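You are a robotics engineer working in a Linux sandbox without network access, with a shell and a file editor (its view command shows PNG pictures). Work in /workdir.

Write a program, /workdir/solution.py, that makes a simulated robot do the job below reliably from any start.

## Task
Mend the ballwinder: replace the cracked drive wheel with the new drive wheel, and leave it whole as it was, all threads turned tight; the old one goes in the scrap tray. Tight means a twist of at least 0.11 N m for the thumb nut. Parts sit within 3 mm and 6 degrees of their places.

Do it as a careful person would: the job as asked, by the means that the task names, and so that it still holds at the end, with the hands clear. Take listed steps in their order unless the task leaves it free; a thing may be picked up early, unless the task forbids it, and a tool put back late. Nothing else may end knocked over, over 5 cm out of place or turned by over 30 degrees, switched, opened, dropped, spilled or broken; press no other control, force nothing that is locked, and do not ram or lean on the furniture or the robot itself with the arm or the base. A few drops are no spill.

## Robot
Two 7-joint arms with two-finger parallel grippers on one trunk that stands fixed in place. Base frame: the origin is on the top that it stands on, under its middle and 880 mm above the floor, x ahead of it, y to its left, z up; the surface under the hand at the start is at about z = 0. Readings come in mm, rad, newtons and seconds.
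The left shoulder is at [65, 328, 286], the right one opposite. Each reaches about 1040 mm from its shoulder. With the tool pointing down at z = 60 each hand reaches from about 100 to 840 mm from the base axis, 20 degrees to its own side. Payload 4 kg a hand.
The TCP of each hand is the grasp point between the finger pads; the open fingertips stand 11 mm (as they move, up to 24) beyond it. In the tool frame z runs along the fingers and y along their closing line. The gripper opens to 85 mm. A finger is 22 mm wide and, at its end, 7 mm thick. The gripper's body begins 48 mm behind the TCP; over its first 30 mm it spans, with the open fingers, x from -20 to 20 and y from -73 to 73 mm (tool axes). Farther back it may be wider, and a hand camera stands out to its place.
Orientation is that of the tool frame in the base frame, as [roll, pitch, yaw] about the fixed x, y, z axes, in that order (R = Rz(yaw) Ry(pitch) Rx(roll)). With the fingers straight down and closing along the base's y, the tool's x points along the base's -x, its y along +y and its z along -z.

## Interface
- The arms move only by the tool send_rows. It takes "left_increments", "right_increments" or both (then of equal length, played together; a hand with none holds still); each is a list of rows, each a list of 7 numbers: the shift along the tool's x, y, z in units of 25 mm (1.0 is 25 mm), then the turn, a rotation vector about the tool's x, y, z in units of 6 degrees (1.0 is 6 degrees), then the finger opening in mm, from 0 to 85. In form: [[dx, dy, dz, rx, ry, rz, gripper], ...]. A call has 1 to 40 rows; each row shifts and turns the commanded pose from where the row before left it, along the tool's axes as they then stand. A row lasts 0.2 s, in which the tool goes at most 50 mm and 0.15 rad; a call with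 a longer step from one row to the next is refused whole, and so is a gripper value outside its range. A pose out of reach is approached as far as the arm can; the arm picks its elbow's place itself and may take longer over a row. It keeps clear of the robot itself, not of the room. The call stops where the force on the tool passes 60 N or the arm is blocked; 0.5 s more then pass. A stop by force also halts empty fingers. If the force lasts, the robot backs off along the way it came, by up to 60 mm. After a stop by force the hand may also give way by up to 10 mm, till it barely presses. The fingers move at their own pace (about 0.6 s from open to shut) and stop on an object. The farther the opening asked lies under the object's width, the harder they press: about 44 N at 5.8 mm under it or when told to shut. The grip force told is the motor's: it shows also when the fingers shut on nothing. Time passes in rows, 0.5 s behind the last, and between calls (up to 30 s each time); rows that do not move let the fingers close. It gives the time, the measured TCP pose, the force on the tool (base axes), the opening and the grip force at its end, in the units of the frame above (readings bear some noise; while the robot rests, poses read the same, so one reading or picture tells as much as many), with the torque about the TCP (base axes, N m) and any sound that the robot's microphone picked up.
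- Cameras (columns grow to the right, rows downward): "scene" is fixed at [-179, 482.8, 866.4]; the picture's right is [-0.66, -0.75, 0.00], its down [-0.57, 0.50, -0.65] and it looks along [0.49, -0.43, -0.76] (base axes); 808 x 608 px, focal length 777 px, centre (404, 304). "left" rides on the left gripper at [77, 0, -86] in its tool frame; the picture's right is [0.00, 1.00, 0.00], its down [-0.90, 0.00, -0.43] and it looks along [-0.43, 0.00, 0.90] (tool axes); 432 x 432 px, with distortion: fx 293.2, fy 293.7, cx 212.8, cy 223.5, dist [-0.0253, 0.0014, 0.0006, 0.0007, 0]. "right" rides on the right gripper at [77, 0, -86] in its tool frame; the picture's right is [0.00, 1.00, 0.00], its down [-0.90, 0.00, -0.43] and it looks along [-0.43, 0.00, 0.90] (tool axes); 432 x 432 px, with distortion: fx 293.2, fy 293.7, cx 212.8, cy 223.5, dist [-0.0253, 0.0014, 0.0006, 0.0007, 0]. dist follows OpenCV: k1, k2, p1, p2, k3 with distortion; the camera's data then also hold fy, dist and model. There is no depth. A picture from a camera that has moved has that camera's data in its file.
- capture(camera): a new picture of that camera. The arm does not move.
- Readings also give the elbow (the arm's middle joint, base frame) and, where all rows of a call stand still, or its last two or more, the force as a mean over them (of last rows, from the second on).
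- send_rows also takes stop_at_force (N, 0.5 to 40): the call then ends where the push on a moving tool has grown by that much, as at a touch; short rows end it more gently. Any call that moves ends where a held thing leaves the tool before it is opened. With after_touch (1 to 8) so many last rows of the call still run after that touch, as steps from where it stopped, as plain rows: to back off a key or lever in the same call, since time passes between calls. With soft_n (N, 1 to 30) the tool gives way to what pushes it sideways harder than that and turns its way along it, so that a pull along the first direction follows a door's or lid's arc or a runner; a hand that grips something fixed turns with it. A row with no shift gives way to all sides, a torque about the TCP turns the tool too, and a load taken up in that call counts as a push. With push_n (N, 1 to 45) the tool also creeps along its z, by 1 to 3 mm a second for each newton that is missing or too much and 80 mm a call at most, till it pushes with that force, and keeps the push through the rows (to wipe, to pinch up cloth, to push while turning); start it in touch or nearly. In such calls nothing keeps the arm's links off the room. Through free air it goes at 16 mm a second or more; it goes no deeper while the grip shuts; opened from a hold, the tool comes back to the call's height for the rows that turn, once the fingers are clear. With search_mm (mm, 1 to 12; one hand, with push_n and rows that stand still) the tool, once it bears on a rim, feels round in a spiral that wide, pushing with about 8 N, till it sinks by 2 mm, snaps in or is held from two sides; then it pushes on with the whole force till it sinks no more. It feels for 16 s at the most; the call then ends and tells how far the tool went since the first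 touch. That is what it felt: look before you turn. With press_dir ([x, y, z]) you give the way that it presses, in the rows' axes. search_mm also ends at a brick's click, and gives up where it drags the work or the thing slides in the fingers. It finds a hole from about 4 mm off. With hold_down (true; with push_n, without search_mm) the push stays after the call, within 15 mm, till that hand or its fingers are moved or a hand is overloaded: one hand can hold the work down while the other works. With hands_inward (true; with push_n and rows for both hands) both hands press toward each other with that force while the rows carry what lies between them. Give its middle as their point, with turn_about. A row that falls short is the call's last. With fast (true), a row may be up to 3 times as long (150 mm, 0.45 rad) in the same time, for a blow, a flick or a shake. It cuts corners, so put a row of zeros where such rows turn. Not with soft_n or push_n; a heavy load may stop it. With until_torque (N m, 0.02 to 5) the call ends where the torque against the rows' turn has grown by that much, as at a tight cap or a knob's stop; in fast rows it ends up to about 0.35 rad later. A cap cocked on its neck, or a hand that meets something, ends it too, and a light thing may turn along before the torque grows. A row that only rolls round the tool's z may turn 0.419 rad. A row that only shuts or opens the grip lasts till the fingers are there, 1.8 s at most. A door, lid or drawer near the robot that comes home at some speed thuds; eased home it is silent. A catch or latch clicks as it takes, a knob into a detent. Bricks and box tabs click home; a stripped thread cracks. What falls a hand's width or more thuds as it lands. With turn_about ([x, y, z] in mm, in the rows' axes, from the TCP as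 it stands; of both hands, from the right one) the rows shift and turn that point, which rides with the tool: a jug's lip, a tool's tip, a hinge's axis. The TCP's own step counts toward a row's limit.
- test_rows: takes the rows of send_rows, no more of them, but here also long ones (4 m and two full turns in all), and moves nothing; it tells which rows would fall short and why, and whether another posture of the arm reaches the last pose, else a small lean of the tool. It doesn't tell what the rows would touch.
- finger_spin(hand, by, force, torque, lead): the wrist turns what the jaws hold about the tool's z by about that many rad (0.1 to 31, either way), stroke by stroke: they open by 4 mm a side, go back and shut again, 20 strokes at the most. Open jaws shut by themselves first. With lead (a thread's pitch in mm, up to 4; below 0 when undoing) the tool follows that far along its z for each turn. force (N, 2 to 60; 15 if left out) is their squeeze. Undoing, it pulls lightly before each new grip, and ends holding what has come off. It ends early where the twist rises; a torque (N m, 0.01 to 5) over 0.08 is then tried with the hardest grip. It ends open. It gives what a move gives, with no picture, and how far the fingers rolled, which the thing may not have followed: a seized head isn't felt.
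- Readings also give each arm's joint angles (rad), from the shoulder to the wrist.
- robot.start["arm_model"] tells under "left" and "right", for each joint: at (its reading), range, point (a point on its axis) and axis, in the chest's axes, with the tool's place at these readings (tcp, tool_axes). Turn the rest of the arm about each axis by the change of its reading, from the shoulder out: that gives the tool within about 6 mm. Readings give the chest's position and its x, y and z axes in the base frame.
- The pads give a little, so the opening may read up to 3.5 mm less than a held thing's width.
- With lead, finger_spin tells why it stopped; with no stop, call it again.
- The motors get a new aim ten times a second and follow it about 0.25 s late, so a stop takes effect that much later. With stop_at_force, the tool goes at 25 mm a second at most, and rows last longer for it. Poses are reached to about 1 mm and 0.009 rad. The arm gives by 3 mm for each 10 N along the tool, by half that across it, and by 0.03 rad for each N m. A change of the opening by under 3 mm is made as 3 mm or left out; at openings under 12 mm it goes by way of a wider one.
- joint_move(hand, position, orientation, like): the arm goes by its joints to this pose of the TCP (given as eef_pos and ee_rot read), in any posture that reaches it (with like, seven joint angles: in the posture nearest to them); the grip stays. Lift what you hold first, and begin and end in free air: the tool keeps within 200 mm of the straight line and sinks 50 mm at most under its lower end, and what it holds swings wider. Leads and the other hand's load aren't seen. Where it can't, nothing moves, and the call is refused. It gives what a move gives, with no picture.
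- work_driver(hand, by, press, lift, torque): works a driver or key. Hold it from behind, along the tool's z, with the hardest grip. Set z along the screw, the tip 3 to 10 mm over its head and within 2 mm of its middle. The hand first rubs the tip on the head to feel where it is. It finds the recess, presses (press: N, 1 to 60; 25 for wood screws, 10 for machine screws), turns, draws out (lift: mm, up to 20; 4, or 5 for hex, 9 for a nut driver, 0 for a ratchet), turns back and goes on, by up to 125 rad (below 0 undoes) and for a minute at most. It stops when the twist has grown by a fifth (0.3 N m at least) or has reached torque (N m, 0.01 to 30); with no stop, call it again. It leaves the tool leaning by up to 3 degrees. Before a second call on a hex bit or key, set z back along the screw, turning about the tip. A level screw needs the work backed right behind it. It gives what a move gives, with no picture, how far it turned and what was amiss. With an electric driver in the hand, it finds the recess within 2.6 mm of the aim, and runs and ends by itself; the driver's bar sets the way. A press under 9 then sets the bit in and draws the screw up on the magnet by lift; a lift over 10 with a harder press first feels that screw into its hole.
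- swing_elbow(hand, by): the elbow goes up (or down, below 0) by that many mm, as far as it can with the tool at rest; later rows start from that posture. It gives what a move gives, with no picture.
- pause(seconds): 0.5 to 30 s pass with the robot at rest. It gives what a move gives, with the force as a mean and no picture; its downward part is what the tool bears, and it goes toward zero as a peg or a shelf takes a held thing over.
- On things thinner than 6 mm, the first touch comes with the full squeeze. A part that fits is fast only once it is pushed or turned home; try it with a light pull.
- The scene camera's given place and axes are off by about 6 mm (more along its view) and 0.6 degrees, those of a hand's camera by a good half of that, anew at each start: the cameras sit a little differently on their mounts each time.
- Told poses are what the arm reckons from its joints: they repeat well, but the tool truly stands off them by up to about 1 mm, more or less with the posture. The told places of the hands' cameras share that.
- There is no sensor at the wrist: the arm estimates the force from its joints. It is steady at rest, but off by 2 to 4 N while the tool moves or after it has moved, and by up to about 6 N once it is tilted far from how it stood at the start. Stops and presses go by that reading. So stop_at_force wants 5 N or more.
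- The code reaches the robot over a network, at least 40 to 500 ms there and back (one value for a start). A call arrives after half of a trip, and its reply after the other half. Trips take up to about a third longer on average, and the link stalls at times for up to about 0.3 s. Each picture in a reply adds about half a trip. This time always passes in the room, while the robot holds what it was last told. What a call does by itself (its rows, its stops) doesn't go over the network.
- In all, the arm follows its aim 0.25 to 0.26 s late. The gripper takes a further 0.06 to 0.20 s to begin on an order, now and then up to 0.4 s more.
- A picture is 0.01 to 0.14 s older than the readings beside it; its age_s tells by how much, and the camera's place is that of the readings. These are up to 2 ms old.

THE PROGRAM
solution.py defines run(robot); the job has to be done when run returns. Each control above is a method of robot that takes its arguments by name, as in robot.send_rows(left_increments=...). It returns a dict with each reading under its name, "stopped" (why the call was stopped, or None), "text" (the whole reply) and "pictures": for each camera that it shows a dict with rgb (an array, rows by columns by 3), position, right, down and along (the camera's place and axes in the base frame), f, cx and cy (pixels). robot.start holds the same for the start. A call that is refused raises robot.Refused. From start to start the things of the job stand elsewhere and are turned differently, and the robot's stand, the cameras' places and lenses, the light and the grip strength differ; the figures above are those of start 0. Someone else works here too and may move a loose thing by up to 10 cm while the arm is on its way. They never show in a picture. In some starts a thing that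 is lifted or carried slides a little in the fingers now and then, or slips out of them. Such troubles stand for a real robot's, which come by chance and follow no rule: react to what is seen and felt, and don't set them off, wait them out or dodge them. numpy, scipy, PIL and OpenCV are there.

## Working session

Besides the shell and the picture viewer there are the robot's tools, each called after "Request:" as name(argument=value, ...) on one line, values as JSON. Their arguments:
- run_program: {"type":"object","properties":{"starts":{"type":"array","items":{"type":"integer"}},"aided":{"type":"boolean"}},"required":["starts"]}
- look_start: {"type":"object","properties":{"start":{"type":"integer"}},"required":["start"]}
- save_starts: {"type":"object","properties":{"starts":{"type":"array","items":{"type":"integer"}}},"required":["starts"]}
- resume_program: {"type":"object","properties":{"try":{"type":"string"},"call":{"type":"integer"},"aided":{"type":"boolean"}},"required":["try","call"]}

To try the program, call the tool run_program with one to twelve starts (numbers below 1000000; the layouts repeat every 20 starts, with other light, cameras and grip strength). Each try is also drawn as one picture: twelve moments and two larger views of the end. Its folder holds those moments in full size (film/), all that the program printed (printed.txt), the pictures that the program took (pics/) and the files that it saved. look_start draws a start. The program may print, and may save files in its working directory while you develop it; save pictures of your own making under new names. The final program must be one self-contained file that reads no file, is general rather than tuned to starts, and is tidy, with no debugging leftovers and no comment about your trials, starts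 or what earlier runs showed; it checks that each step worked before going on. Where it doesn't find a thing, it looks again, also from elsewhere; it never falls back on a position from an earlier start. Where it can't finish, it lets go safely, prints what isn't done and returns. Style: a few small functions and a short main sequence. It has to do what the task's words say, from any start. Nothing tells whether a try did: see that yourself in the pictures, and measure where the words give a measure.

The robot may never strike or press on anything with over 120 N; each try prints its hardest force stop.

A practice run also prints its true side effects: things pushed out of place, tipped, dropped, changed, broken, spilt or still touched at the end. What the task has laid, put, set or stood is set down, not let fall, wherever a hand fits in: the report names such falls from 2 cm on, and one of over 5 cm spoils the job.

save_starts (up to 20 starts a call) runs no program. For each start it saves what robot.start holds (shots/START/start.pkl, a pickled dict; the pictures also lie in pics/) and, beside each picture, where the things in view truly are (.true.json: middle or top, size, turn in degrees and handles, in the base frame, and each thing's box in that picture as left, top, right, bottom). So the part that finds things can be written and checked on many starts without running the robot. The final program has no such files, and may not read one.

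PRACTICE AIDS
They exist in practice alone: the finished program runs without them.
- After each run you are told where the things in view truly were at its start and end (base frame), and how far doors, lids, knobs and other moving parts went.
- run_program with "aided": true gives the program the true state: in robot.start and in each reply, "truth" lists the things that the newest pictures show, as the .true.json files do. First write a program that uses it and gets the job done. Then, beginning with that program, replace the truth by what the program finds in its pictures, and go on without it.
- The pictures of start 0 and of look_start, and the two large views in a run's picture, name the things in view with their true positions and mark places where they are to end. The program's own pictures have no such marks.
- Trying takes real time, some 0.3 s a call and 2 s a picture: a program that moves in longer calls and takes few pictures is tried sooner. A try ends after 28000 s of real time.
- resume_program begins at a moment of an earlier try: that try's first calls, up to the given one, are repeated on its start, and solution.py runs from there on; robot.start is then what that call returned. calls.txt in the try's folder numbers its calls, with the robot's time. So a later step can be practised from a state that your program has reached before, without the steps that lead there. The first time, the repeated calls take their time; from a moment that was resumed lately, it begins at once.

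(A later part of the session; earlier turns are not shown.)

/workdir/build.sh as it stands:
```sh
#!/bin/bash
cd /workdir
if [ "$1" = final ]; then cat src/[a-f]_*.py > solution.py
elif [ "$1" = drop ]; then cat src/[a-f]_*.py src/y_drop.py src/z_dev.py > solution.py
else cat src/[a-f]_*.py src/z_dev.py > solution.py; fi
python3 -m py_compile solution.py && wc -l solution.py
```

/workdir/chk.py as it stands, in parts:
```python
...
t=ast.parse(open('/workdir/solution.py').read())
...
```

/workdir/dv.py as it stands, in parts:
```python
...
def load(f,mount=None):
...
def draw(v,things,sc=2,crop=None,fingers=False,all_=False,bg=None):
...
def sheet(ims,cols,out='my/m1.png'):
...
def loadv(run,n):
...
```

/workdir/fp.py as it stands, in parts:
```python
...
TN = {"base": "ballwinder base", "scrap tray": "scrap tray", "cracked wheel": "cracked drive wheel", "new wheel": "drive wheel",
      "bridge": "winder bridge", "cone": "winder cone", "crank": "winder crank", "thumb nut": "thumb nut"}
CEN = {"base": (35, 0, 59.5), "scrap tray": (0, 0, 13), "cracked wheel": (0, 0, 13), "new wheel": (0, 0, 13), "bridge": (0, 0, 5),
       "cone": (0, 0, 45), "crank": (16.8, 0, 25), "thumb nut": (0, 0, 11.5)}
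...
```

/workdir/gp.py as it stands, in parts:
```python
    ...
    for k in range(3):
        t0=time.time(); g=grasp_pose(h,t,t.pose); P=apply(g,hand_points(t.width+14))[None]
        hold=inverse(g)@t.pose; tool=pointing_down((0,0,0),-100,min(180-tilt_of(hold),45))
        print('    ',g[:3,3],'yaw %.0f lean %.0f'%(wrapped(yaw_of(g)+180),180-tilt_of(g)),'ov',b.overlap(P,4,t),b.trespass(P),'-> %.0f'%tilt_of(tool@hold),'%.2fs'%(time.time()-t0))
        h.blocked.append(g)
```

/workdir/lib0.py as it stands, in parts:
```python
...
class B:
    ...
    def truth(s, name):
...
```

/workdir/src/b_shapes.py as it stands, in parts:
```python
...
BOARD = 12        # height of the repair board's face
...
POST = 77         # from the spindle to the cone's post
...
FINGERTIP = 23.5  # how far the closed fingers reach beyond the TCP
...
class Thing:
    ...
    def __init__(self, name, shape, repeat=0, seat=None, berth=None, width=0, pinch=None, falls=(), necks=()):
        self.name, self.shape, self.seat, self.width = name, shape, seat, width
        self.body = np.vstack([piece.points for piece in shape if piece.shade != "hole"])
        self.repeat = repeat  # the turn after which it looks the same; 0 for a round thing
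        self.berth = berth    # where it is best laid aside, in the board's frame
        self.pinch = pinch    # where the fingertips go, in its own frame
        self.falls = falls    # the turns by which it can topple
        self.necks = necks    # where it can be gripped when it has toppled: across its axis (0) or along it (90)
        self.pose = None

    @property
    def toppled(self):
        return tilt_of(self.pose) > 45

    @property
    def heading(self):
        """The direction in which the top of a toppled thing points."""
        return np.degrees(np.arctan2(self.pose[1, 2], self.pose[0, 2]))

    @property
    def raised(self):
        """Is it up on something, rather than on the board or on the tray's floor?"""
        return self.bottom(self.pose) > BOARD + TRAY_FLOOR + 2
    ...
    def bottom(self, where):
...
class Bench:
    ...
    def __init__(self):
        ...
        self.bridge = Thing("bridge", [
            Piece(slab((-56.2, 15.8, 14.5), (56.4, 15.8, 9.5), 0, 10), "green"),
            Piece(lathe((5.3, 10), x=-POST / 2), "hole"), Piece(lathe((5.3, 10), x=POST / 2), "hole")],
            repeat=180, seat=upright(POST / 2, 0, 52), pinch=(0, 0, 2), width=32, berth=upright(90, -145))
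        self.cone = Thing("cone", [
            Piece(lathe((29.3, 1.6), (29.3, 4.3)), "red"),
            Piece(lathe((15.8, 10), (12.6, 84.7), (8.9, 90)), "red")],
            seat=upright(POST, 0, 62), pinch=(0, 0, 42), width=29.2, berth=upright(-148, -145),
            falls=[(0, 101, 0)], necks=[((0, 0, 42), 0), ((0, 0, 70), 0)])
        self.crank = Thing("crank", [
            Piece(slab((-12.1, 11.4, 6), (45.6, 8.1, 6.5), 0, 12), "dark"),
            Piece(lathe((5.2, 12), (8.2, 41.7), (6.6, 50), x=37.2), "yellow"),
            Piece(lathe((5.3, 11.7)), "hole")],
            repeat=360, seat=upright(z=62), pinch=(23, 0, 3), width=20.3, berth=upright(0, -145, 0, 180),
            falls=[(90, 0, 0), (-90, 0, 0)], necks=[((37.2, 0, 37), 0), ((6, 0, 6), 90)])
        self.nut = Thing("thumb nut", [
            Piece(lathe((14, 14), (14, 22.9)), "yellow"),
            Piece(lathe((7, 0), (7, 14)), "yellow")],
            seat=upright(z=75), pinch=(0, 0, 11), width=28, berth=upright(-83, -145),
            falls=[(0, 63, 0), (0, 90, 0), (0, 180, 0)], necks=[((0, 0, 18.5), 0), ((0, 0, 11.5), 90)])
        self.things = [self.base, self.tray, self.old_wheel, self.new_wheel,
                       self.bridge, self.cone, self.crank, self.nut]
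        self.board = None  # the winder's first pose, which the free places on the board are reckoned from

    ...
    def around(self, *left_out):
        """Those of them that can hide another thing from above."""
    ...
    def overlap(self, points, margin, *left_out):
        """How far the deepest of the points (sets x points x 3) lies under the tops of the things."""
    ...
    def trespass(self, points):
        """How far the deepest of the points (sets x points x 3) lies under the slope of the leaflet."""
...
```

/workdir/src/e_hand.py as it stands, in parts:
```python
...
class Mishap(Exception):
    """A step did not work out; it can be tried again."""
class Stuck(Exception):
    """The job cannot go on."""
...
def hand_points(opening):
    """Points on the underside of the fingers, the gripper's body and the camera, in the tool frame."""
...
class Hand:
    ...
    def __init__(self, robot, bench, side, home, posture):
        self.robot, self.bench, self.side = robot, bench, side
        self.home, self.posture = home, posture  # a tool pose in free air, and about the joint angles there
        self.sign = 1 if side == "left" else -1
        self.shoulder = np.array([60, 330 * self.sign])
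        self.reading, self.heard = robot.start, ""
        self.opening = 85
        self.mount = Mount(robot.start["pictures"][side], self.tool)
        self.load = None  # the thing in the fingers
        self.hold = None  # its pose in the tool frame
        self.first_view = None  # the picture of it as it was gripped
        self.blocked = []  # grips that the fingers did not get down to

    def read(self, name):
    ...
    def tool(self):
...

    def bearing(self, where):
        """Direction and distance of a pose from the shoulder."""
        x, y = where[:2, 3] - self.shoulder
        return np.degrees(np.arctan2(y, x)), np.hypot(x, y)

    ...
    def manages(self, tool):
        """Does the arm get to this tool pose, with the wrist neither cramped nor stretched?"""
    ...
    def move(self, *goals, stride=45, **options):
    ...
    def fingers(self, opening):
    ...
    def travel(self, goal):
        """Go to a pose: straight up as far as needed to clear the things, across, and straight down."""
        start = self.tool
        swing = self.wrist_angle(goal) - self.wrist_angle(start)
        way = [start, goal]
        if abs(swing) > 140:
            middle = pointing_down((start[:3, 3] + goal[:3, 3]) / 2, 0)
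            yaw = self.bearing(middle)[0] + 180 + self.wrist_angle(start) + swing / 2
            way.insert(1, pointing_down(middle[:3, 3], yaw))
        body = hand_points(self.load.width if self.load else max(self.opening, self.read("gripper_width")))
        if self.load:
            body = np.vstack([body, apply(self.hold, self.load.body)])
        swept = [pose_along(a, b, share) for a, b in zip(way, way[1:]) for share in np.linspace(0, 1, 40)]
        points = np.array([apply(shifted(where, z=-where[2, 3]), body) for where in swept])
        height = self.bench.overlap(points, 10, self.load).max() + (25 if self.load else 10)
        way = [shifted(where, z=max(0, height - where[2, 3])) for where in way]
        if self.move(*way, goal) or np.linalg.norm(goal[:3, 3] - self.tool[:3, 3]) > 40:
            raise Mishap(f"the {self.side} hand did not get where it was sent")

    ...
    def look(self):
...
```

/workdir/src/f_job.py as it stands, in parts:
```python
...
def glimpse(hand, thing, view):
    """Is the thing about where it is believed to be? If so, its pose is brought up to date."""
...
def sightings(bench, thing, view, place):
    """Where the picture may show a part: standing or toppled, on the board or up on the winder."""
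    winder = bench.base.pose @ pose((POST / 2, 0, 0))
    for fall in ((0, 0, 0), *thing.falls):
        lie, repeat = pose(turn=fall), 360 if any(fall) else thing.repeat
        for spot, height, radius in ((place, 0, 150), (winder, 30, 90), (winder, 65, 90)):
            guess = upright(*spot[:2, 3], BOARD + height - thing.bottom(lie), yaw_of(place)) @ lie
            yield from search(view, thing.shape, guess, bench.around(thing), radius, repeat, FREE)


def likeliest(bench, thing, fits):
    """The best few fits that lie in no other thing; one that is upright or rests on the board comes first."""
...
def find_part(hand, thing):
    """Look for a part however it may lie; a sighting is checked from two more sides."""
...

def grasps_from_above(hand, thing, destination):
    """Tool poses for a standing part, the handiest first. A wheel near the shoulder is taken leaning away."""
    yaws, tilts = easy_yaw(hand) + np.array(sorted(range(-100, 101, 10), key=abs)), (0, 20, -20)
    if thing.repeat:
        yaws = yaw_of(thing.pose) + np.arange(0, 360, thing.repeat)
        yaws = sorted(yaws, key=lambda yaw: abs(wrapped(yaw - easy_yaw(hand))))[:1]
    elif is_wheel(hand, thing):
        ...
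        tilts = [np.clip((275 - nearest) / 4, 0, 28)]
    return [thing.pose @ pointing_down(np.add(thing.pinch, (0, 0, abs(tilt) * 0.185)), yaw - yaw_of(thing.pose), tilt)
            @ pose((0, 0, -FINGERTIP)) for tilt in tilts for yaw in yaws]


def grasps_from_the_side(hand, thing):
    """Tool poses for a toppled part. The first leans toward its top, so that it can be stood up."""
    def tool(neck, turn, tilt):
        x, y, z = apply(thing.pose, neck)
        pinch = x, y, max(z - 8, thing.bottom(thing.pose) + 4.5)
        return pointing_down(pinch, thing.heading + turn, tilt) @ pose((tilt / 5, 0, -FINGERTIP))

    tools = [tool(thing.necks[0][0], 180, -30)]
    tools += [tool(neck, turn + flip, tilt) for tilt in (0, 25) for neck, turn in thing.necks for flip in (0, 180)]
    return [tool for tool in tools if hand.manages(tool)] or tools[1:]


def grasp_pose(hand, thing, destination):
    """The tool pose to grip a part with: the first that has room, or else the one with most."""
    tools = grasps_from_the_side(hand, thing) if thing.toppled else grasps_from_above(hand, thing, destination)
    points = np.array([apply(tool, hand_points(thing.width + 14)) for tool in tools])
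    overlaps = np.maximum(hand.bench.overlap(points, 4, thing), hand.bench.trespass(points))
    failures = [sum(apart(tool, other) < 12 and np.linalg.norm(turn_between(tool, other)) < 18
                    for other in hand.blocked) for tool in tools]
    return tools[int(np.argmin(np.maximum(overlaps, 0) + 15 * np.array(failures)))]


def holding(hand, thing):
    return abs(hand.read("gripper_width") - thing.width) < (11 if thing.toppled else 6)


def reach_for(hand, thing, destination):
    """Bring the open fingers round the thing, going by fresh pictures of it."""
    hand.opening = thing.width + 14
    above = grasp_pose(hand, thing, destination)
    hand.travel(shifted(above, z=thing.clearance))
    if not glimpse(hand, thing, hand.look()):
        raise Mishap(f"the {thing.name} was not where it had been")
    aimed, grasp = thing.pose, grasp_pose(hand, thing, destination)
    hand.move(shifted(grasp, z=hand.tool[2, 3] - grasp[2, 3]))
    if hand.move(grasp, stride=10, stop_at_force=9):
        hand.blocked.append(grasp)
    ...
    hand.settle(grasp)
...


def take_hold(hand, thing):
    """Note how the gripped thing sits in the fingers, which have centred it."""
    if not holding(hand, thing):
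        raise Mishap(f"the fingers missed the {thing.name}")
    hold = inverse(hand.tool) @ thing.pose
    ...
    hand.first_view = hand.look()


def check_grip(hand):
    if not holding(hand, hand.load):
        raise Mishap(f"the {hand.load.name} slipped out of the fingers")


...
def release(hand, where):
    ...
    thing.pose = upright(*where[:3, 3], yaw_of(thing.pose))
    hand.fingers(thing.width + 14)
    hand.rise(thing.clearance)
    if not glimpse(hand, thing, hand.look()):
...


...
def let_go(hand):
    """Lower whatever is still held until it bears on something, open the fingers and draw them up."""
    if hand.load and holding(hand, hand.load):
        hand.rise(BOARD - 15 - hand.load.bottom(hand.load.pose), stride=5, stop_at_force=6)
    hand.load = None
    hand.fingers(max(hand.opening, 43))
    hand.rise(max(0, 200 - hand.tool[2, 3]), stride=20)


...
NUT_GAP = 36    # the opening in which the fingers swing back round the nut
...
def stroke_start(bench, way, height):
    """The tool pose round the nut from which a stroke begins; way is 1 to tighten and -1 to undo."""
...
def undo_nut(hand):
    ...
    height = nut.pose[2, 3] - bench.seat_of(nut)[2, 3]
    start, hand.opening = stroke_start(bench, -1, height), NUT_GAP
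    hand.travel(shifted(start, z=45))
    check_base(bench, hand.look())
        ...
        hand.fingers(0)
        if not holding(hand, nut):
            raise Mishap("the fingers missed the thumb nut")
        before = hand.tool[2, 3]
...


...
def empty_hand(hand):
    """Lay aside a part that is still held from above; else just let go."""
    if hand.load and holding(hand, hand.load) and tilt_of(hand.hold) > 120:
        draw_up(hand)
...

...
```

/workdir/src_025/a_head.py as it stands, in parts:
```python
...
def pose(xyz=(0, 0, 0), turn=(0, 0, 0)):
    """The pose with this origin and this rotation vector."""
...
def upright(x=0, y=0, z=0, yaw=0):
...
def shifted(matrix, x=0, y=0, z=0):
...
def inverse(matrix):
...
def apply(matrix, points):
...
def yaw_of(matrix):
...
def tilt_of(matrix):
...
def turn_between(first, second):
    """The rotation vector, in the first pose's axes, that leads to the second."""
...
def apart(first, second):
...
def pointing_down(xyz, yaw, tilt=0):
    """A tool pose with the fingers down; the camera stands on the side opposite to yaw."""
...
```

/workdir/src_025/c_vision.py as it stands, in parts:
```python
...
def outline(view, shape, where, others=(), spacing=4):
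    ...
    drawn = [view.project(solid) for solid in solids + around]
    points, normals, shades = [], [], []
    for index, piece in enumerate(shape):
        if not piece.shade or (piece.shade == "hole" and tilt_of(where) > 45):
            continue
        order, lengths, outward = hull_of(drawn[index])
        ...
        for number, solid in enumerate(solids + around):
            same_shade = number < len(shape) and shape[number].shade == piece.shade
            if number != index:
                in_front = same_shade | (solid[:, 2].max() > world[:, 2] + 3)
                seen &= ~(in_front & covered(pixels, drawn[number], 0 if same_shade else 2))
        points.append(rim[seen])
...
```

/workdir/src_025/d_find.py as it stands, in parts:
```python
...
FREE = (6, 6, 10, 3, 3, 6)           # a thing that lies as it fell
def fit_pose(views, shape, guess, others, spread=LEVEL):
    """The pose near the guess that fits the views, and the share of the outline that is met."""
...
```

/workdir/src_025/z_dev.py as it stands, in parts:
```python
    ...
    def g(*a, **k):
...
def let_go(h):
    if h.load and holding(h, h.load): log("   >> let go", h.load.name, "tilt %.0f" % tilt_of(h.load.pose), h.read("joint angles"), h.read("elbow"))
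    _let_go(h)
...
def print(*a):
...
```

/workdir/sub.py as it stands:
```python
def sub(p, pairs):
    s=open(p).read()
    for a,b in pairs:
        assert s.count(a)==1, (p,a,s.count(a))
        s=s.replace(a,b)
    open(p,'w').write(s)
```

```bash
cd /workdir && cat fp.py; grep -H "find_part" runs/02[56]_start*/log.txt | grep -E "nut|wheel" | cut -c6-130 | head -40
```

```text
# offline: sightings on recorded lookout views, then a free fit over several views
import sys
exec(open('dv.py').read()); exec(open('src/e_hand.py').read()); exec(open('src/f_job.py').read())
TN = {"base": "ballwinder base", "scrap tray": "scrap tray", "cracked wheel": "cracked drive wheel", "new wheel": "drive wheel",
      "bridge": "winder bridge", "cone": "winder cone", "crank": "winder crank", "thumb nut": "thumb nut"}
CEN = {"base": (35, 0, 59.5), "scrap tray": (0, 0, 13), "cracked wheel": (0, 0, 13), "new wheel": (0, 0, 13), "bridge": (0, 0, 5),
       "cone": (0, 0, 45), "crank": (16.8, 0, 25), "thumb nut": (0, 0, 11.5)}
def test(run,ns,name,near=None):
    vs=[loadv(run,n) for n in ns]; b=vs[0].bench; t=[t for t in b.things if t.name==name][0]
    tr=vs[0].truth[TN[name]]; t0=time.time()
    place=upright(*(near if near is not None else vs[0].tool[:2,3]),BOARD,90)
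    fits=likeliest(b,t,sightings(b,t,vs[0],place)); t1=time.time()
    f1=fits
    for k in range(2,len(vs)+1): fits=likeliest(b,t,[fit_pose(vs[:k],t.shape,w,b.around(t),FREE) for w,_ in fits])
    if fits: fits[0]=fit_pose(vs,t.shape,fits[0][0],b.around(t),FREE)
    d=lambda f:'%.2f %s t%.0f'%(f[1],np.round(apply(f[0],CEN[name])-tr['centre']).astype(int),tilt_of(f[0]))
    good=lambda f: np.linalg.norm(apply(f[0],CEN[name])-tr['centre'])<4 and abs(tilt_of(f[0])-tr['tilt'])<15
    print(run,name,'true tilt',tr['tilt'],'n',len(fits),'%.0f+%.0fs'%(t1-t0,time.time()-t1),'| first',d(f1[0]) if f1 else None,'| best',d(fits[0]) if fits else None,'| rival',next((d(f) for f in fits if not good(f)),None),flush=True)
    return [draw(v,[(t.shape,fits[0][0],b.around(t))],1) for v in vs] if fits else []
if __name__=='__main__':
    ims=test('023_start120',(14,15,17),'crank')+test('023_start121',(14,15,17),'crank')+test('023_start123',(24,25,27),'bridge')
    for n in ('thumb nut','crank','cone','cracked wheel'): test('023_start123',(24,25,28),n)
    for n in ('thumb nut','cone','bridge','cracked wheel'): test('023_start120',(14,17,18),n)
    for n in ('thumb nut','crank','cone','bridge','cracked wheel'): test('022_start125',(3,2,4),n) if 0 else None
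025_start120/log.txt:  482 v061 find_part >> found cracked wheel [ 359.3 -180.3   27.4] tilt 9 err[ 0.9 -0.4  0.2] TILT10
025_start122/log.txt:  215 v013 find_part >> found thumb nut [285.9 -67.6  49. ] tilt 0 err[-0.1 -0.6 -1.5]
025_start122/log.txt:  277 v021 find_part >> found thumb nut [286.1 -66.6  84.7] tilt 178 err[ 0.   0.  11.2]
025_start122/log.txt:  349 v029 find_part >> found thumb nut [285.9 -66.9  84.5] tilt 177 err[ 0.  -0.5 11. ]
025_start122/log.txt:  420 v037 find_part >> found thumb nut [285.2 -67.   84.5] tilt 177 err[-0.5 -0.5 11.1]
025_start122/log.txt:  490 v045 find_part >> found thumb nut [285.6 -66.4  84.6] tilt 177 err[-0.3 -0.  11.2]
025_start122/log.txt:  560 v053 find_part >> found thumb nut [285.8 -67.5  48.5] tilt 0 err[-0.2 -0.5 -2. ]
025_start122/log.txt:  620 v061 find_part >> found thumb nut [285.9 -67.4  49.3] tilt 0 err[-0.1 -0.4 -1.2]
025_start122/log.txt:  681 v069 find_part >> found thumb nut [285.9 -67.7  49.1] tilt 0 err[-0.1 -0.7 -1.4]
025_start122/log.txt:  742 v077 find_part >> found thumb nut [285.5 -66.6  84.5] tilt 177 err[-0.4 -0.2 11.1]
025_start123/log.txt:  355 v044 find_part >> found cracked wheel [330.3  -7.5  35.3] tilt 13 err[1.1 0.8 3.9] TILT17
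025_start123/log.txt:  441 v063 find_part >> found new wheel [323.7 -21.4  29.6] tilt 0 err[-0.3  0.6 -2.4] TILT6
026_start120/log.txt:  220 v013 find_part >> found thumb nut [484.  -17.8  17.3] tilt 59 err[ 4.4 -3.6  2.2] TILT29
026_start120/log.txt:  282 v021 find_part >> found thumb nut [479.1  -6.2   4.5] tilt 0 err[ 2.1 -1.2 -4. ] TILT31
026_start120/log.txt:  344 v029 find_part >> found thumb nut [480.   -5.9   4.7] tilt 0 err[ 3.  -0.9 -3.8] TILT34
026_start120/log.txt:  407 v037 find_part >> found thumb nut [480.2  -6.4   2.9] tilt 0 err[ 3.2 -1.4 -4.6] TILT37
026_start120/log.txt:  470 v045 find_part >> found thumb nut [481.4  -6.1  35.2] tilt 178 err[ 3.1 -1.4  5.7] TILT45
026_start120/log.txt:  540 v053 find_part >> found thumb nut [481.4  -7.1  34.4] tilt 179 err[ 3.1 -2.1  4.9] TILT45
026_start120/log.txt:  600 v061 find_part >> found thumb nut [481.2  -6.5  36.2] tilt 178 err[ 2.9 -1.4  6.7] TILT45
026_start120/log.txt:  660 v069 find_part >> found thumb nut [481.4  -6.2  35.8] tilt 178 err[ 3.1 -1.3  6.3] TILT45
026_start120/log.txt:  721 v077 find_part >> found thumb nut [481.6  -6.5  35.2] tilt 178 err[ 3.2 -1.7  5.7] TILT45
026_start122/log.txt:  213 v013 find_part >> found thumb nut [386.9  11.6  35.9] tilt 177 err[ 0.5 -1.5  0.4] TILT180
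026_start122/log.txt:  298 v023 find_part >> found thumb nut [397.7  44.1  18.4] tilt 64 err[ 1.3 -0.7 -0.6] TILT64
026_start122/log.txt:  388 v033 find_part >> found thumb nut [397.7  61.5  20.8] tilt 68 err[0.7 1.  1.1] TILT64
026_start122/log.txt:  476 v043 find_part >> found thumb nut [401.6  62.9  12. ] tilt 0 err[ 0.6 -0.1 -0.5]
```

```bash
cd /workdir && cat > fp4.py <<'E'
exec(open('fp.py').read().split('if __name__')[0])
class Fake:
    side='right'; sign=-1; load=None
    def __init__(s,vs): s.vs=list(vs); s.bench=vs[0].bench
    def look_from(s,*a):
        if not s.vs: raise Stuck('no more')
        return s.vs.pop(0)
def go(run,ns,name,falls=None):
    vs=[loadv(run,n) for n in ns]; h=Fake(vs); b=h.bench; t=[t for t in b.things if t.name==name][0]
    tr=[v.truth[TN[name]] for v in vs if TN[name] in v.truth][0]; t0=time.time()
    t.pose=upright(*vs[0].tool[:2,3],BOARD,90)
    if falls and name=='thumb nut': t.falls=falls
    try: w=find_part(h,t); r='err %s tilt %.0f'%(np.round(apply(w,CEN[name])-tr['centre'],1),tilt_of(w))
    except Stuck as e: r=str(e)
    print(run,ns[-1],name,'true tilt',tr['tilt'],'|',r,'%.0fs'%(time.time()-t0),flush=True)
tri=lambda n:(n-2,n-1,n)
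cases=[('026_start120',tri(n),'thumb nut') for n in (13,21,37,45)]+[('025_start122',tri(n),'thumb nut') for n in (13,21)]+[('026_start122',tri(n),'thumb nut') for n in (13,33,43)]+\
 [('024_start123',(55,56,57),'new wheel'),('024_start123',(38,39,40),'cracked wheel'),('025_start123',tri(44),'cracked wheel'),('025_start123',tri(63),'new wheel'),('025_start120',tri(45),'bridge'),('025_start123',tri(78),'bridge'),('026_start121',tri(23),'cone'),('026_start121',tri(88),'crank'),('026_start122',tri(103),'cone')]
if __name__=='__main__':
    k=float(sys.argv[1]); FREE=(6,6,10,k,k,6)
    falls=[(0,30,0),(0,63,0),(0,90,0),(0,180,0)] if sys.argv[2]=='1' else None
    for c in cases[:int(sys.argv[3])]: go(*c,falls)
E
(OMP_NUM_THREADS=1 python3 fp4.py 3 1 99 > my/fa.txt 2>&1 &) ; OMP_NUM_THREADS=1 timeout 570 python3 fp4.py 8 0 99 > my/fb.txt 2>&1; cat my/fa.txt; echo; cat my/fb.txt
```

```text
026_start120 13 thumb nut true tilt 29 | err [ 0.5  0.5 -0.6] tilt 25 80s
026_start120 21 thumb nut true tilt 31 | err [0.5 1.9 0.7] tilt 31 88s
026_start120 37 thumb nut true tilt 37 | err [ 0.7  0.  -1.6] tilt 29 84s
026_start120 45 thumb nut true tilt 45 | err [ 3.1 -1.7  5.2] tilt 178 79s
025_start122 13 thumb nut true tilt 0 | err [ 0.2 -3.3 -0.1] tilt 27 70s
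025_start122 21 thumb nut true tilt 0 | err [-0.   0.1 11.1] tilt 177 96s
026_start122 13 thumb nut true tilt 180 | err [ 0.4 -1.5  0.1] tilt 175 67s

026_start120 13 thumb nut true tilt 29 | err [ 3.2 -4.8 -0.9] tilt 45 61s
026_start120 21 thumb nut true tilt 31 | err [ 2.2 -1.1 -3.7] tilt 0 62s
026_start120 37 thumb nut true tilt 37 | err [ 3.  -5.6 -1.7] tilt 48 62s
026_start120 45 thumb nut true tilt 45 | err [ 3.2 -1.4  5.6] tilt 175 66s
025_start122 13 thumb nut true tilt 0 | err [-0.3 -0.7 -1.1] tilt 0 48s
025_start122 21 thumb nut true tilt 0 | err [-0.2  0.3 10.9] tilt 176 70s
026_start122 13 thumb nut true tilt 180 | err [  0.7  -1.  -12.3] tilt 0 61s
026_start122 33 thumb nut true tilt 64 | err [0.7 1.  1.1] tilt 69 51s
026_start122 43 thumb nut true tilt 0 | err [ 0.3 -1.6  1.6] tilt 15 60s
024_start123 57 new wheel true tilt 24 | no more 2s
024_start123 40 cracked wheel true tilt 0 | err [-0.3 -0.1  0.1] tilt 0 1s
025_start123 44 cracked wheel true tilt 17 | err [0.1 0.5 0.2] tilt 17 1s
025_start123 63 new wheel true tilt 6 | err [-0.3  0.6 -2.2] tilt 0 2s
025_start120 45 bridge true tilt 14 | err [ 1.1 -0.5  0.2] tilt 12 13s
```

```bash
cd /workdir && python3 - <<'E'
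from sub import sub
sub('src/b_shapes.py',[
('''        self.necks = necks    # where it can be gripped when it has toppled: across its axis (0) or along it (90)
''','''        self.necks = necks    # its grips when it has toppled: place, 0 across its axis or 90 along it, width
'''),
('''necks=[((0, 0, 42), 0), ((0, 0, 70), 0)])''','''necks=[((0, 0, 42), 0, 30), ((0, 0, 70), 0, 27)])'''),
('''(-90, 0, 0)], necks=[((37.2, 0, 37), 0), ((6, 0, 6), 90)])''','''(-90, 0, 0)],
            necks=[((37.2, 0, 37), 0, 16), ((6, 0, 6), 90, 12), ((16.7, 0, 4), 0, 57)])'''),
('''necks=[((0, 0, 18.5), 0), ((0, 0, 11.5), 90)])''','''necks=[((0, 0, 18.5), 0, 28), ((0, 0, 11.5), 90, 26)])'''),
])
sub('src/e_hand.py',[
('''        self.load = None  # the thing in the fingers
''','''        self.span = 30    # the width of what the fingers are to grip
        self.load = None  # the thing in the fingers
'''),
('''hand_points(self.load.width if self.load else''','''hand_points(self.span if self.load else'''),
('''    def bearing(self, where):''','''    @property
    def holding(self):
        return abs(self.read("gripper_width") - self.span) < 6

    def bearing(self, where):'''),
])
sub('src/f_job.py',[
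('''    """Tool poses for a standing part, the handiest first. A wheel near the shoulder is taken leaning away."""
''','''    """Grips for a standing part, the handiest first. A wheel near the shoulder is taken leaning away."""

    def grip(yaw, tilt):
        pinch = np.add(thing.pinch, (0, 0, 11 * np.sin(np.radians(abs(tilt)))))
        fingertips = thing.pose @ pointing_down(pinch, yaw - yaw_of(thing.pose), tilt)
        return Grip(fingertips @ pose((0, 0, -FINGERTIP)), thing.width)

'''),
('''    return [thing.pose @ pointing_down(np.add(thing.pinch, (0, 0, abs(tilt) * 0.185)), yaw - yaw_of(thing.pose), tilt)
            @ pose((0, 0, -FINGERTIP)) for tilt in tilts for yaw in yaws]
''','''    return [grip(yaw, tilt) for tilt in tilts for yaw in yaws]
'''),
('''    """Tool poses for a toppled part. The first leans toward its top, so that it can be stood up."""
    def tool(neck, turn, tilt):
        x, y, z = apply(thing.pose, neck)
        pinch = x, y, max(z - 8, thing.bottom(thing.pose) + 4.5)
        return pointing_down(pinch, thing.heading + turn, tilt) @ pose((tilt / 5, 0, -FINGERTIP))

    tools = [tool(thing.necks[0][0], 180, -30)]
    tools += [tool(neck, turn + flip, tilt) for tilt in (0, 25) for neck, turn in thing.necks for flip in (0, 180)]
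    return [tool for tool in tools if hand.manages(tool)] or tools[1:]
''','''    """Grips for a toppled part. The first leans toward its top, so that it can be stood up."""

    def grip(place, turn, width, flip, tilt):
        x, y, z = apply(thing.pose, place)
        pinch = x, y, max(z - 8, thing.bottom(thing.pose) + 4.5)
        fingertips = pointing_down(pinch, thing.heading + turn + flip, tilt)
        return Grip(fingertips @ pose((tilt / 5, 0, -FINGERTIP)), width)

    plain = [grip(*neck, flip, tilt) for tilt in (0, 25) for neck in thing.necks for flip in (180, 0)]
    return [one for one in [grip(*thing.necks[0], 180, -30)] + plain if hand.manages(one.tool)] or plain
'''),
('''def grasp_pose(hand, thing, destination):
    """The tool pose to grip a part with: the first that has room, or else the one with most."""
    tools = grasps_from_the_side(hand, thing) if thing.toppled else grasps_from_above(hand, thing, destination)
    points = np.array([apply(tool, hand_points(thing.width + 14)) for tool in tools])
    overlaps = np.maximum(hand.bench.overlap(points, 4, thing), hand.bench.trespass(points))
    failures = [sum(apart(tool, other) < 12 and np.linalg.norm(turn_between(tool, other)) < 18
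                    for other in hand.blocked) for tool in tools]
    return tools[int(np.argmin(np.maximum(overlaps, 0) + 15 * np.array(failures)))]


def holding(hand, thing):
    return abs(hand.read("gripper_width") - thing.width) < (11 if thing.toppled else 6)
''','''def best_grip(hand, thing, destination):
    """The first grip that has room and has not been blocked before, or else the one nearest to that."""
    grips = grips_from_the_side(hand, thing) if thing.toppled else grips_from_above(hand, thing, destination)
    points = np.array([apply(tool, hand_points(width + PLAY)) for tool, width in grips])
    overlaps = np.maximum(hand.bench.overlap(points, 4, thing), hand.bench.trespass(points))
    failures = [sum(apart(tool, other) < 12 and np.linalg.norm(turn_between(tool, other)) < 18
                    for other in hand.blocked) for tool, _ in grips]
    return grips[int(np.argmin(np.maximum(overlaps, 0) + 15 * np.array(failures)))]
'''),
('''def grasps_from_above(''','''Grip = namedtuple("Grip", "tool width")
PLAY = 14  # how much wider than a thing the fingers open round it


def grips_from_above('''),
('def grasps_from_the_side(','def grips_from_the_side('),
('''    hand.opening = thing.width + 14
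    above = grasp_pose(hand, thing, destination)
    hand.travel(shifted(above, z=thing.clearance))
    if not glimpse(hand, thing, hand.look()):
        raise Mishap(f"the {thing.name} was not where it had been")
    aimed, grasp = thing.pose, grasp_pose(hand, thing, destination)
    hand.move(shifted(grasp, z=hand.tool[2, 3] - grasp[2, 3]))
''','''    grasp, hand.span = best_grip(hand, thing, destination)
    expected, hand.opening = thing.pose, hand.span + PLAY
    hand.travel(shifted(grasp, z=thing.clearance))
    if not glimpse(hand, thing, hand.look()):
        raise Mishap(f"the {thing.name} was not where it had been")
    aimed, grasp = thing.pose, thing.pose @ inverse(expected) @ grasp
    hand.move(shifted(grasp, z=hand.tool[2, 3] - grasp[2, 3]))
'''),
('''    if not holding(hand, thing):
        raise Mishap(f"the fingers missed the {thing.name}")''','''    if not hand.holding:
        raise Mishap(f"the fingers missed the {thing.name}")'''),
('''    if not holding(hand, hand.load):
''','''    if not hand.holding:
'''),
('''    hand.fingers(thing.width + 14)
''','''    hand.fingers(hand.span + PLAY)
'''),
('''    if hand.load and holding(hand, hand.load):
''','''    if hand.load and hand.holding:
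'''),
('''    hand.fingers(max(hand.opening, 43))
''','''    hand.fingers(max(hand.opening, hand.span + PLAY))
'''),
('''    start, hand.opening = stroke_start(bench, -1, height), NUT_GAP
''','''    start, hand.opening, hand.span = stroke_start(bench, -1, height), NUT_GAP, nut.width
'''),
('''        if not holding(hand, nut):
''','''        if not hand.holding:
'''),
('''    if hand.load and holding(hand, hand.load) and tilt_of''','''    if hand.load and hand.holding and tilt_of'''),
])
sub('src/z_dev.py',[('holding(h, h.load)','h.holding')])
sub('gp.py',[('g=grasp_pose(h,t,t.pose); P=apply(g,hand_points(t.width+14))[None]','g,wd=best_grip(h,t,t.pose); P=apply(g,hand_points(wd+14))[None]'),("print('    ',g[:3,3],","print('    ',g[:3,3],wd,")])
E
./build.sh drop; python3 chk.py; python3 gp.py | sed -n '13,20p;37,40p'; tail -n 12 my/fa.txt
```

```text
1321 solution.py
undefined set()
unused []
026_start121 89 crank [294.01  49.25  23.72] tilt 91 heading 151
     [282.42  36.64  40.26] 57 yaw -29 lean 0 ov [-11.66] [-190.14] -> 46 0.01s
     [282.42  36.64  40.26] 57 yaw 151 lean 0 ov [-11.66] [-179.45] -> 136 0.01s
     [287.14  34.01  40.17] 57 yaw -29 lean 25 ov [-8.48] [-174.1] -> 71 0.01s
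026_start121 24 cone [304.98 201.31  42.73] tilt 102 heading 13
     [344.96 210.53  49.23] 30 yaw -167 lean 0 ov [-14.78] [-94.79] -> 57 0.01s
     [344.96 210.53  49.23] 30 yaw 13 lean 0 ov [-14.78] [-123.97] -> 147 0.01s
     [371.61 216.67  43.24] 27 yaw -167 lean 0 ov [-8.56] [-51.46] -> 57 0.01s
025_start120 100 crank [445.18 188.68  23.8 ] tilt 92 heading 80
     [440.36 195.64  40.17] 12 yaw -10 lean 0 ov [-4.67] [-54.28] -> 92 0.01s
     [440.36 195.64  40.17] 12 yaw 170 lean 0 ov [-4.67] [-22.52] -> 92 0.01s
     [429.48 195.57  40.17] 57 yaw -100 lean 0 ov [-11.57] [-32.74] -> 47 0.01s
026_start120 13 thumb nut true tilt 29 | err [ 0.5  0.5 -0.6] tilt 25 80s
026_start120 21 thumb nut true tilt 31 | err [0.5 1.9 0.7] tilt 31 88s
026_start120 37 thumb nut true tilt 37 | err [ 0.7  0.  -1.6] tilt 29 84s
026_start120 45 thumb nut true tilt 45 | err [ 3.1 -1.7  5.2] tilt 178 79s
025_start122 13 thumb nut true tilt 0 | err [ 0.2 -3.3 -0.1] tilt 27 70s
025_start122 21 thumb nut true tilt 0 | err [-0.   0.1 11.1] tilt 177 96s
026_start122 13 thumb nut true tilt 180 | err [ 0.4 -1.5  0.1] tilt 175 67s
```

```bash
cd /workdir && pkill -f fp4.py; cat > fp5.py <<'E'
exec(open('fp4.py').read().split("if __name__=='__main__':\n    k=")[0])
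for c in cases[9+int(sys.argv[1])::2]: go(*c)
E
OMP_NUM_THREADS=1 python3 fp5.py 0 > my/fa.txt 2>&1 & OMP_NUM_THREADS=1 python3 fp5.py 1; wait; cat my/fa.txt; grep -n "find_part\|DROP" runs/024_start123/log.txt | cut -c1-150
```

```text
024_start123 40 cracked wheel true tilt 0 | err [-0.3 -0.1  0.1] tilt 0 2s
025_start123 63 new wheel true tilt 6 | err [-0.3  0.6 -2.2] tilt 0 2s
025_start123 78 bridge true tilt 2 | err [ 0.7  0.5 -0.2] tilt 0 18s
026_start121 88 crank true tilt 91 | err [ 0.  -0.2  0.1] tilt 91 70s
024_start123 57 new wheel true tilt 24 | no more 1s
025_start123 44 cracked wheel true tilt 17 | err [-0.   0.5 -0.4] tilt 18 2s
025_start120 45 bridge true tilt 14 | err [ 1.1 -0.5  0.2] tilt 12 16s
026_start121 23 cone true tilt 101 | err [-1.2  0.2  1.1] tilt 102 25s
026_start122 103 cone true tilt 0 | err [ 0.9  0.3 -0. ] tilt 0 25s
23:   >> DROP ('bridge', 0) [254.   17.9 117.4]
28:  261 v026 find_part >> found bridge [253.7  18.2  63. ] tilt 0 err[-0.3  0.2 -1. ] yaw+0.2
39:   >> DROP ('cracked wheel', 0) [263.3 -44.6 149.5]
44:  335 v040 find_part >> found cracked wheel [283.6 -93.1  32.1] tilt 0 err[-0.4 -0.1  0.1]
57:   >> DROP ('new wheel', 1) [301.1  25.  150. ]
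62:  417 v057 find_part >> found new wheel [323.6  32.3  43. ] tilt 17 err[ 2.3 -1.1  5.4] TILT24
81:  492 v072 find_part >> found new wheel [253.6 -20.1  38.4] tilt 0 err[-0.4 -0.1  0.4]
94:  546 v082 find_part >> found new wheel [253.4 -20.1  38.1] tilt 0 err[ 0.4 -0.1  0.1]
106:  602 v092 find_part >> found new wheel [253.8 -20.4  37.9] tilt 0 err[-0.2 -0.4 -0.1]
119:  653 v102 find_part >> found new wheel [253.8 -20.   38.1] tilt 0 err[-0.2 -0.   0.1]
132:  706 v112 find_part >> found new wheel [253.3 -20.   37.9] tilt 0 err[ 0.3 -0.  -0.1]
145:  764 v122 find_part >> found new wheel [253.9 -20.1  38.2] tilt 0 err[-0.1 -0.1  0.2]
158:  815 v132 find_part >> found new wheel [253.4 -20.2  37.9] tilt 0 err[ 0.4 -0.2 -0.1]
170:  864 v142 find_part >> found new wheel [253.3 -20.5  38.1] tilt 0 err[ 0.3 -0.5  0.1]
```

```bash
cd /workdir && python3 - <<'E'
exec(open('fp.py').read().split('if __name__')[0])
vs=[loadv('024_start123',n) for n in (55,56,57)]; b=vs[0].bench; t=b.new_wheel; tr=vs[0].truth['drive wheel']; print(tr)
place=upright(*vs[0].tool[:2,3],BOARD,90)
d=lambda f:'%.2f %s t%.0f'%(f[1],np.round(apply(f[0],CEN['new wheel'])-tr['centre']).astype(int),tilt_of(f[0]))
al=list(sightings(b,t,vs[0],place)); print([d(f) for f in sorted(al,key=lambda f:-f[1])[:8]])
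fits=likeliest(b,t,al); print([d(f) for f in fits])
for k in (2,3):
    al=[fit_pose(vs[:k],t.shape,w,b.around(t),FREE) for w,_ in fits]; print(k,[d(f) for f in al]); fits=likeliest(b,t,al); print('  kept',[d(f) for f in fits])
f=max(al,key=lambda f:f[1])
for i in range(6): f=fit_pose(vs,t.shape,f[0],b.around(t),FREE); print(d(f))
sheet([draw(v,[(t.shape,f[0],b.around(t))],1) for v in vs],3)
E
```

```text
{'name': 'drive wheel', 'centre': [325.0, 33.0, 50.0], 'size': [130.0, 130.0, 26.0], 'yaw': 164.0, 'tilt': 24, 'foot_top_z': [8.0, 92.0]}
['0.59 [ 4 -3 15] t3', '0.43 [ 5 -1 -7] t1', '0.39 [ 4 -6 32] t0', '0.31 [ -1   8 -20] t1', '0.15 [ -67 -110   42] t0', '0.15 [ -1 -64 -21] t1', '0.13 [-25  61 -24] t0', '0.13 [-17 -68  38] t1']
['0.59 [ 4 -3 15] t3', '0.43 [ 5 -1 -7] t1']
2 ['0.50 [ 4 -2 16] t5', '0.60 [ 3 -2 10] t6']
  kept ['0.60 [ 3 -2 10] t6', '0.50 [ 4 -2 16] t5']
3 ['0.68 [ 4 -1 12] t10', '0.62 [ 4 -2 14] t8']
  kept ['0.68 [ 4 -1 12] t10', '0.62 [ 4 -2 14] t8']
0.81 [ 3 -1 10] t12
0.85 [ 3 -1  9] t14
0.89 [ 3 -1  8] t15
0.89 [ 3 -1  7] t16
0.94 [ 2 -1  6] t17
1.00 [ 2 -1  5] t17
```

View /workdir/my/m1.png

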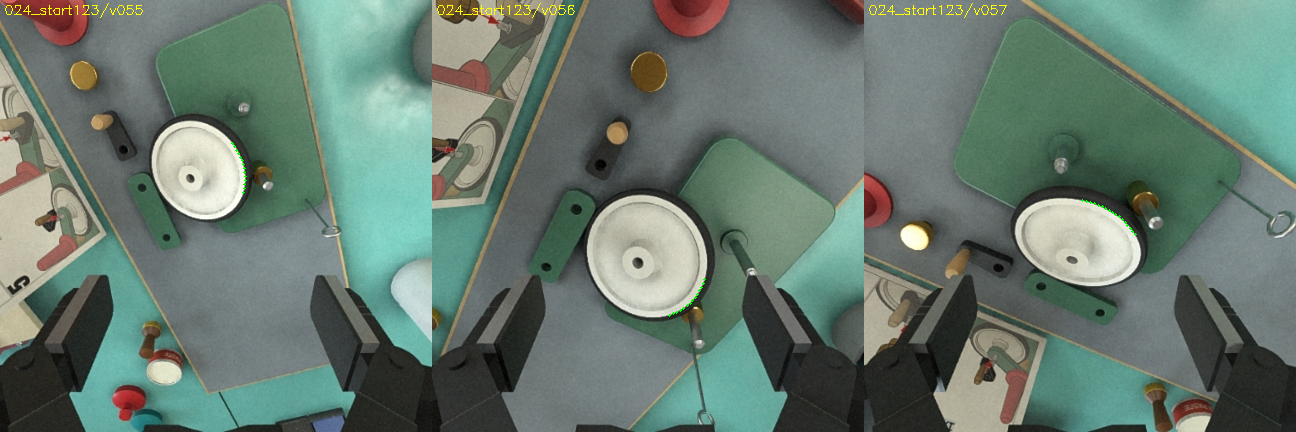

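```bash
cd /workdir && python3 - <<'E'
from sub import sub
sub('src/c_vision.py',[
('''    points, normals, shades = [], [], []
    for index, piece in enumerate(shape):
        if not piece.shade or (piece.shade == "hole" and tilt_of(where) > 45):
''','''    standing = tilt_of(where) <= 45
    points, normals, shades = [], [], []
    for index, piece in enumerate(shape):
        if not piece.shade or (piece.shade == "hole" and not standing):
'''),
('''            same_shade = number < len(shape) and shape[number].shade == piece.shade
            if number != index:
                in_front = same_shade | (solid[:, 2].max() > world[:, 2] + 3)
''','''            own = number < len(shape)
            same_shade = own and shape[number].shade == piece.shade
            up = where[:3, 2] if own and standing else (0, 0, 1)
            if number != index:
                in_front = same_shade | ((solid @ up).max() > world @ up + 3)
'''),
])
E
./build.sh drop; OMP_NUM_THREADS=1 python3 fp5.py 0 > my/fa.txt 2>&1 & OMP_NUM_THREADS=1 python3 fp5.py 1; wait; cat my/fa.txt
```

```text
1324 solution.py
024_start123 40 cracked wheel true tilt 0 | no more 1s
025_start123 63 new wheel true tilt 6 | err [-0.3  0.6 -2.2] tilt 0 2s
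025_start123 78 bridge true tilt 2 | err [ 0.8  0.5 -0.2] tilt 0 19s
026_start121 88 crank true tilt 91 | err [ 0.  -0.2  0.1] tilt 91 91s
024_start123 57 new wheel true tilt 24 | err [ 0.1 -0.7 -0.4] tilt 24 2s
025_start123 44 cracked wheel true tilt 17 | err [0.2 0.5 0. ] tilt 17 2s
025_start120 45 bridge true tilt 14 | err [ 1.  -0.3  0.1] tilt 13 17s
026_start121 23 cone true tilt 101 | err [-1.2  0.2  1.1] tilt 102 27s
026_start122 103 cone true tilt 0 | err [ 0.9  0.3 -0. ] tilt 0 27s
```

```bash
cd /workdir && python3 - <<'E'
exec(open('fp.py').read().split('if __name__')[0])
vs=[loadv('024_start123',n) for n in (38,39,40)]; b=vs[0].bench; t=b.old_wheel; tr=vs[0].truth['cracked drive wheel']; print(tr)
place=upright(*vs[0].tool[:2,3],BOARD,90)
d=lambda f:'%.2f %s t%.0f'%(f[1],np.round(apply(f[0],CEN['new wheel'])-tr['centre']).astype(int),tilt_of(f[0]))
al=list(sightings(b,t,vs[0],place)); print([d(f) for f in sorted(al,key=lambda f:-f[1])[:8]])
fits=likeliest(b,t,al); print([d(f) for f in fits])
for k in (2,3):
    al=[fit_pose(vs[:k],t.shape,w,b.around(t),FREE) for w,_ in fits]; print(k,[d(f) for f in al]); fits=likeliest(b,t,al); print('  kept',[d(f) for f in fits])
f=max(al,key=lambda f:f[1])
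for i in range(6): f=fit_pose(vs,t.shape,f[0],b.around(t),FREE); print(d(f))
sheet([draw(v,[(t.shape,f[0],b.around(t))],1) for v in vs],3)
E
```

```text
{'name': 'cracked drive wheel', 'centre': [284.0, -93.0, 45.0], 'size': [130.0, 130.0, 26.0], 'yaw': -107.0, 'tilt': 0, 'foot_top_z': [32.0, 58.0]}
['0.63 [  6  -1 -19] t0', '0.21 [121 -62 -23] t1', '0.17 [-15  66 -23] t2', '0.16 [  5 -56 -18] t1', '0.15 [ 43 -60 -21] t1', '0.15 [24 71 42] t3', '0.14 [-24 143  38] t1', '0.13 [-27  92  56] t1']
['0.63 [  6  -1 -19] t0']
2 ['0.63 [ 2  4 -5] t5']
  kept ['0.63 [ 2  4 -5] t5']
3 ['0.62 [ 1  4 -6] t5']
  kept ['0.62 [ 1  4 -6] t5']
0.62 [ 1  4 -6] t5
0.63 [ 1  4 -6] t5
0.63 [ 1  4 -6] t5
0.63 [ 1  4 -6] t5
0.62 [ 1  4 -6] t5
0.63 [ 1  4 -5] t5
```

View /workdir/my/m1.png

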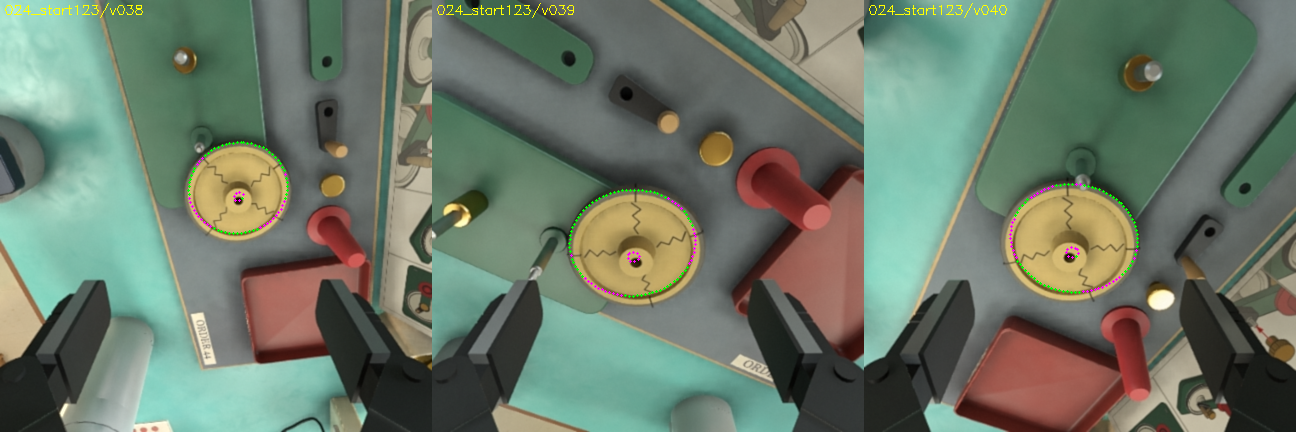

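```bash
cd /workdir && python3 - <<'E'
from sub import sub
sub('src/f_job.py',[
('''    """Where the picture may show a part: standing or toppled, on the board or up on the winder."""
    winder = bench.base.pose @ pose((POST / 2, 0, 0))
''','''    """Where the picture may show a part: standing or toppled, on the board or up on something."""
'''),
('''        for spot, height, radius in ((place, 0, 150), (winder, 30, 90), (winder, 65, 90)):
            guess = upright(*spot[:2, 3], BOARD + height - thing.bottom(lie), yaw_of(place)) @ lie
''','''        for height, radius in ((0, 150), (28, 90), (62, 90)):
            guess = shifted(place, z=height - thing.bottom(lie)) @ lie
'''),
])
E
./build.sh drop; python3 chk.py; OMP_NUM_THREADS=1 python3 fp5.py 0 > my/fa.txt 2>&1 & OMP_NUM_THREADS=1 python3 fp5.py 1; wait; cat my/fa.txt
```

```text
1323 solution.py
undefined set()
unused []
024_start123 40 cracked wheel true tilt 0 | err [0.6 3.8 4.3] tilt 0 2s
025_start123 63 new wheel true tilt 6 | err [-0.3  0.6 -2.2] tilt 0 3s
025_start123 78 bridge true tilt 2 | err [ 0.8  0.5 -0.2] tilt 0 19s
026_start121 88 crank true tilt 91 | err [ 0.  -0.2  0.1] tilt 91 84s
024_start123 57 new wheel true tilt 24 | err [ 0.1 -0.7 -0.4] tilt 24 2s
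025_start123 44 cracked wheel true tilt 17 | err [0.2 0.5 0. ] tilt 17 2s
025_start120 45 bridge true tilt 14 | err [ 1.  -0.3  0.1] tilt 13 18s
026_start121 23 cone true tilt 101 | err [-1.2  0.2  1.1] tilt 102 27s
026_start122 103 cone true tilt 0 | err [ 0.9  0.3 -0. ] tilt 0 33s
```

```bash
cd /workdir && python3 - <<'E'
from sub import sub
sub('src/f_job.py',[('((0, 150), (28, 90), (62, 90))','((0, 150), (20, 90), (38, 90), (65, 90))')])
E
./build.sh drop; python3 chk.py; OMP_NUM_THREADS=1 python3 fp5.py 0 > my/fa.txt 2>&1 & OMP_NUM_THREADS=1 python3 fp5.py 1; wait; cat my/fa.txt
```

```text
1323 solution.py
undefined set()
unused []
024_start123 40 cracked wheel true tilt 0 | err [0.6 3.9 4.2] tilt 0 4s
025_start123 63 new wheel true tilt 6 | err [-0.3  0.6 -2.2] tilt 0 4s
025_start123 78 bridge true tilt 2 | err [ 0.8  0.5 -0.2] tilt 0 25s
026_start121 88 crank true tilt 91 | err [ 0.  -0.2  0.1] tilt 91 101s
024_start123 57 new wheel true tilt 24 | err [ 0.1 -0.7 -0.4] tilt 24 3s
025_start123 44 cracked wheel true tilt 17 | err [0.2 0.5 0. ] tilt 17 3s
025_start120 45 bridge true tilt 14 | err [ 1.  -0.3  0.1] tilt 13 23s
026_start121 23 cone true tilt 101 | err [-1.2  0.2  1.1] tilt 102 34s
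026_start122 103 cone true tilt 0 | err [0.9 0.3 0. ] tilt 0 35s
```

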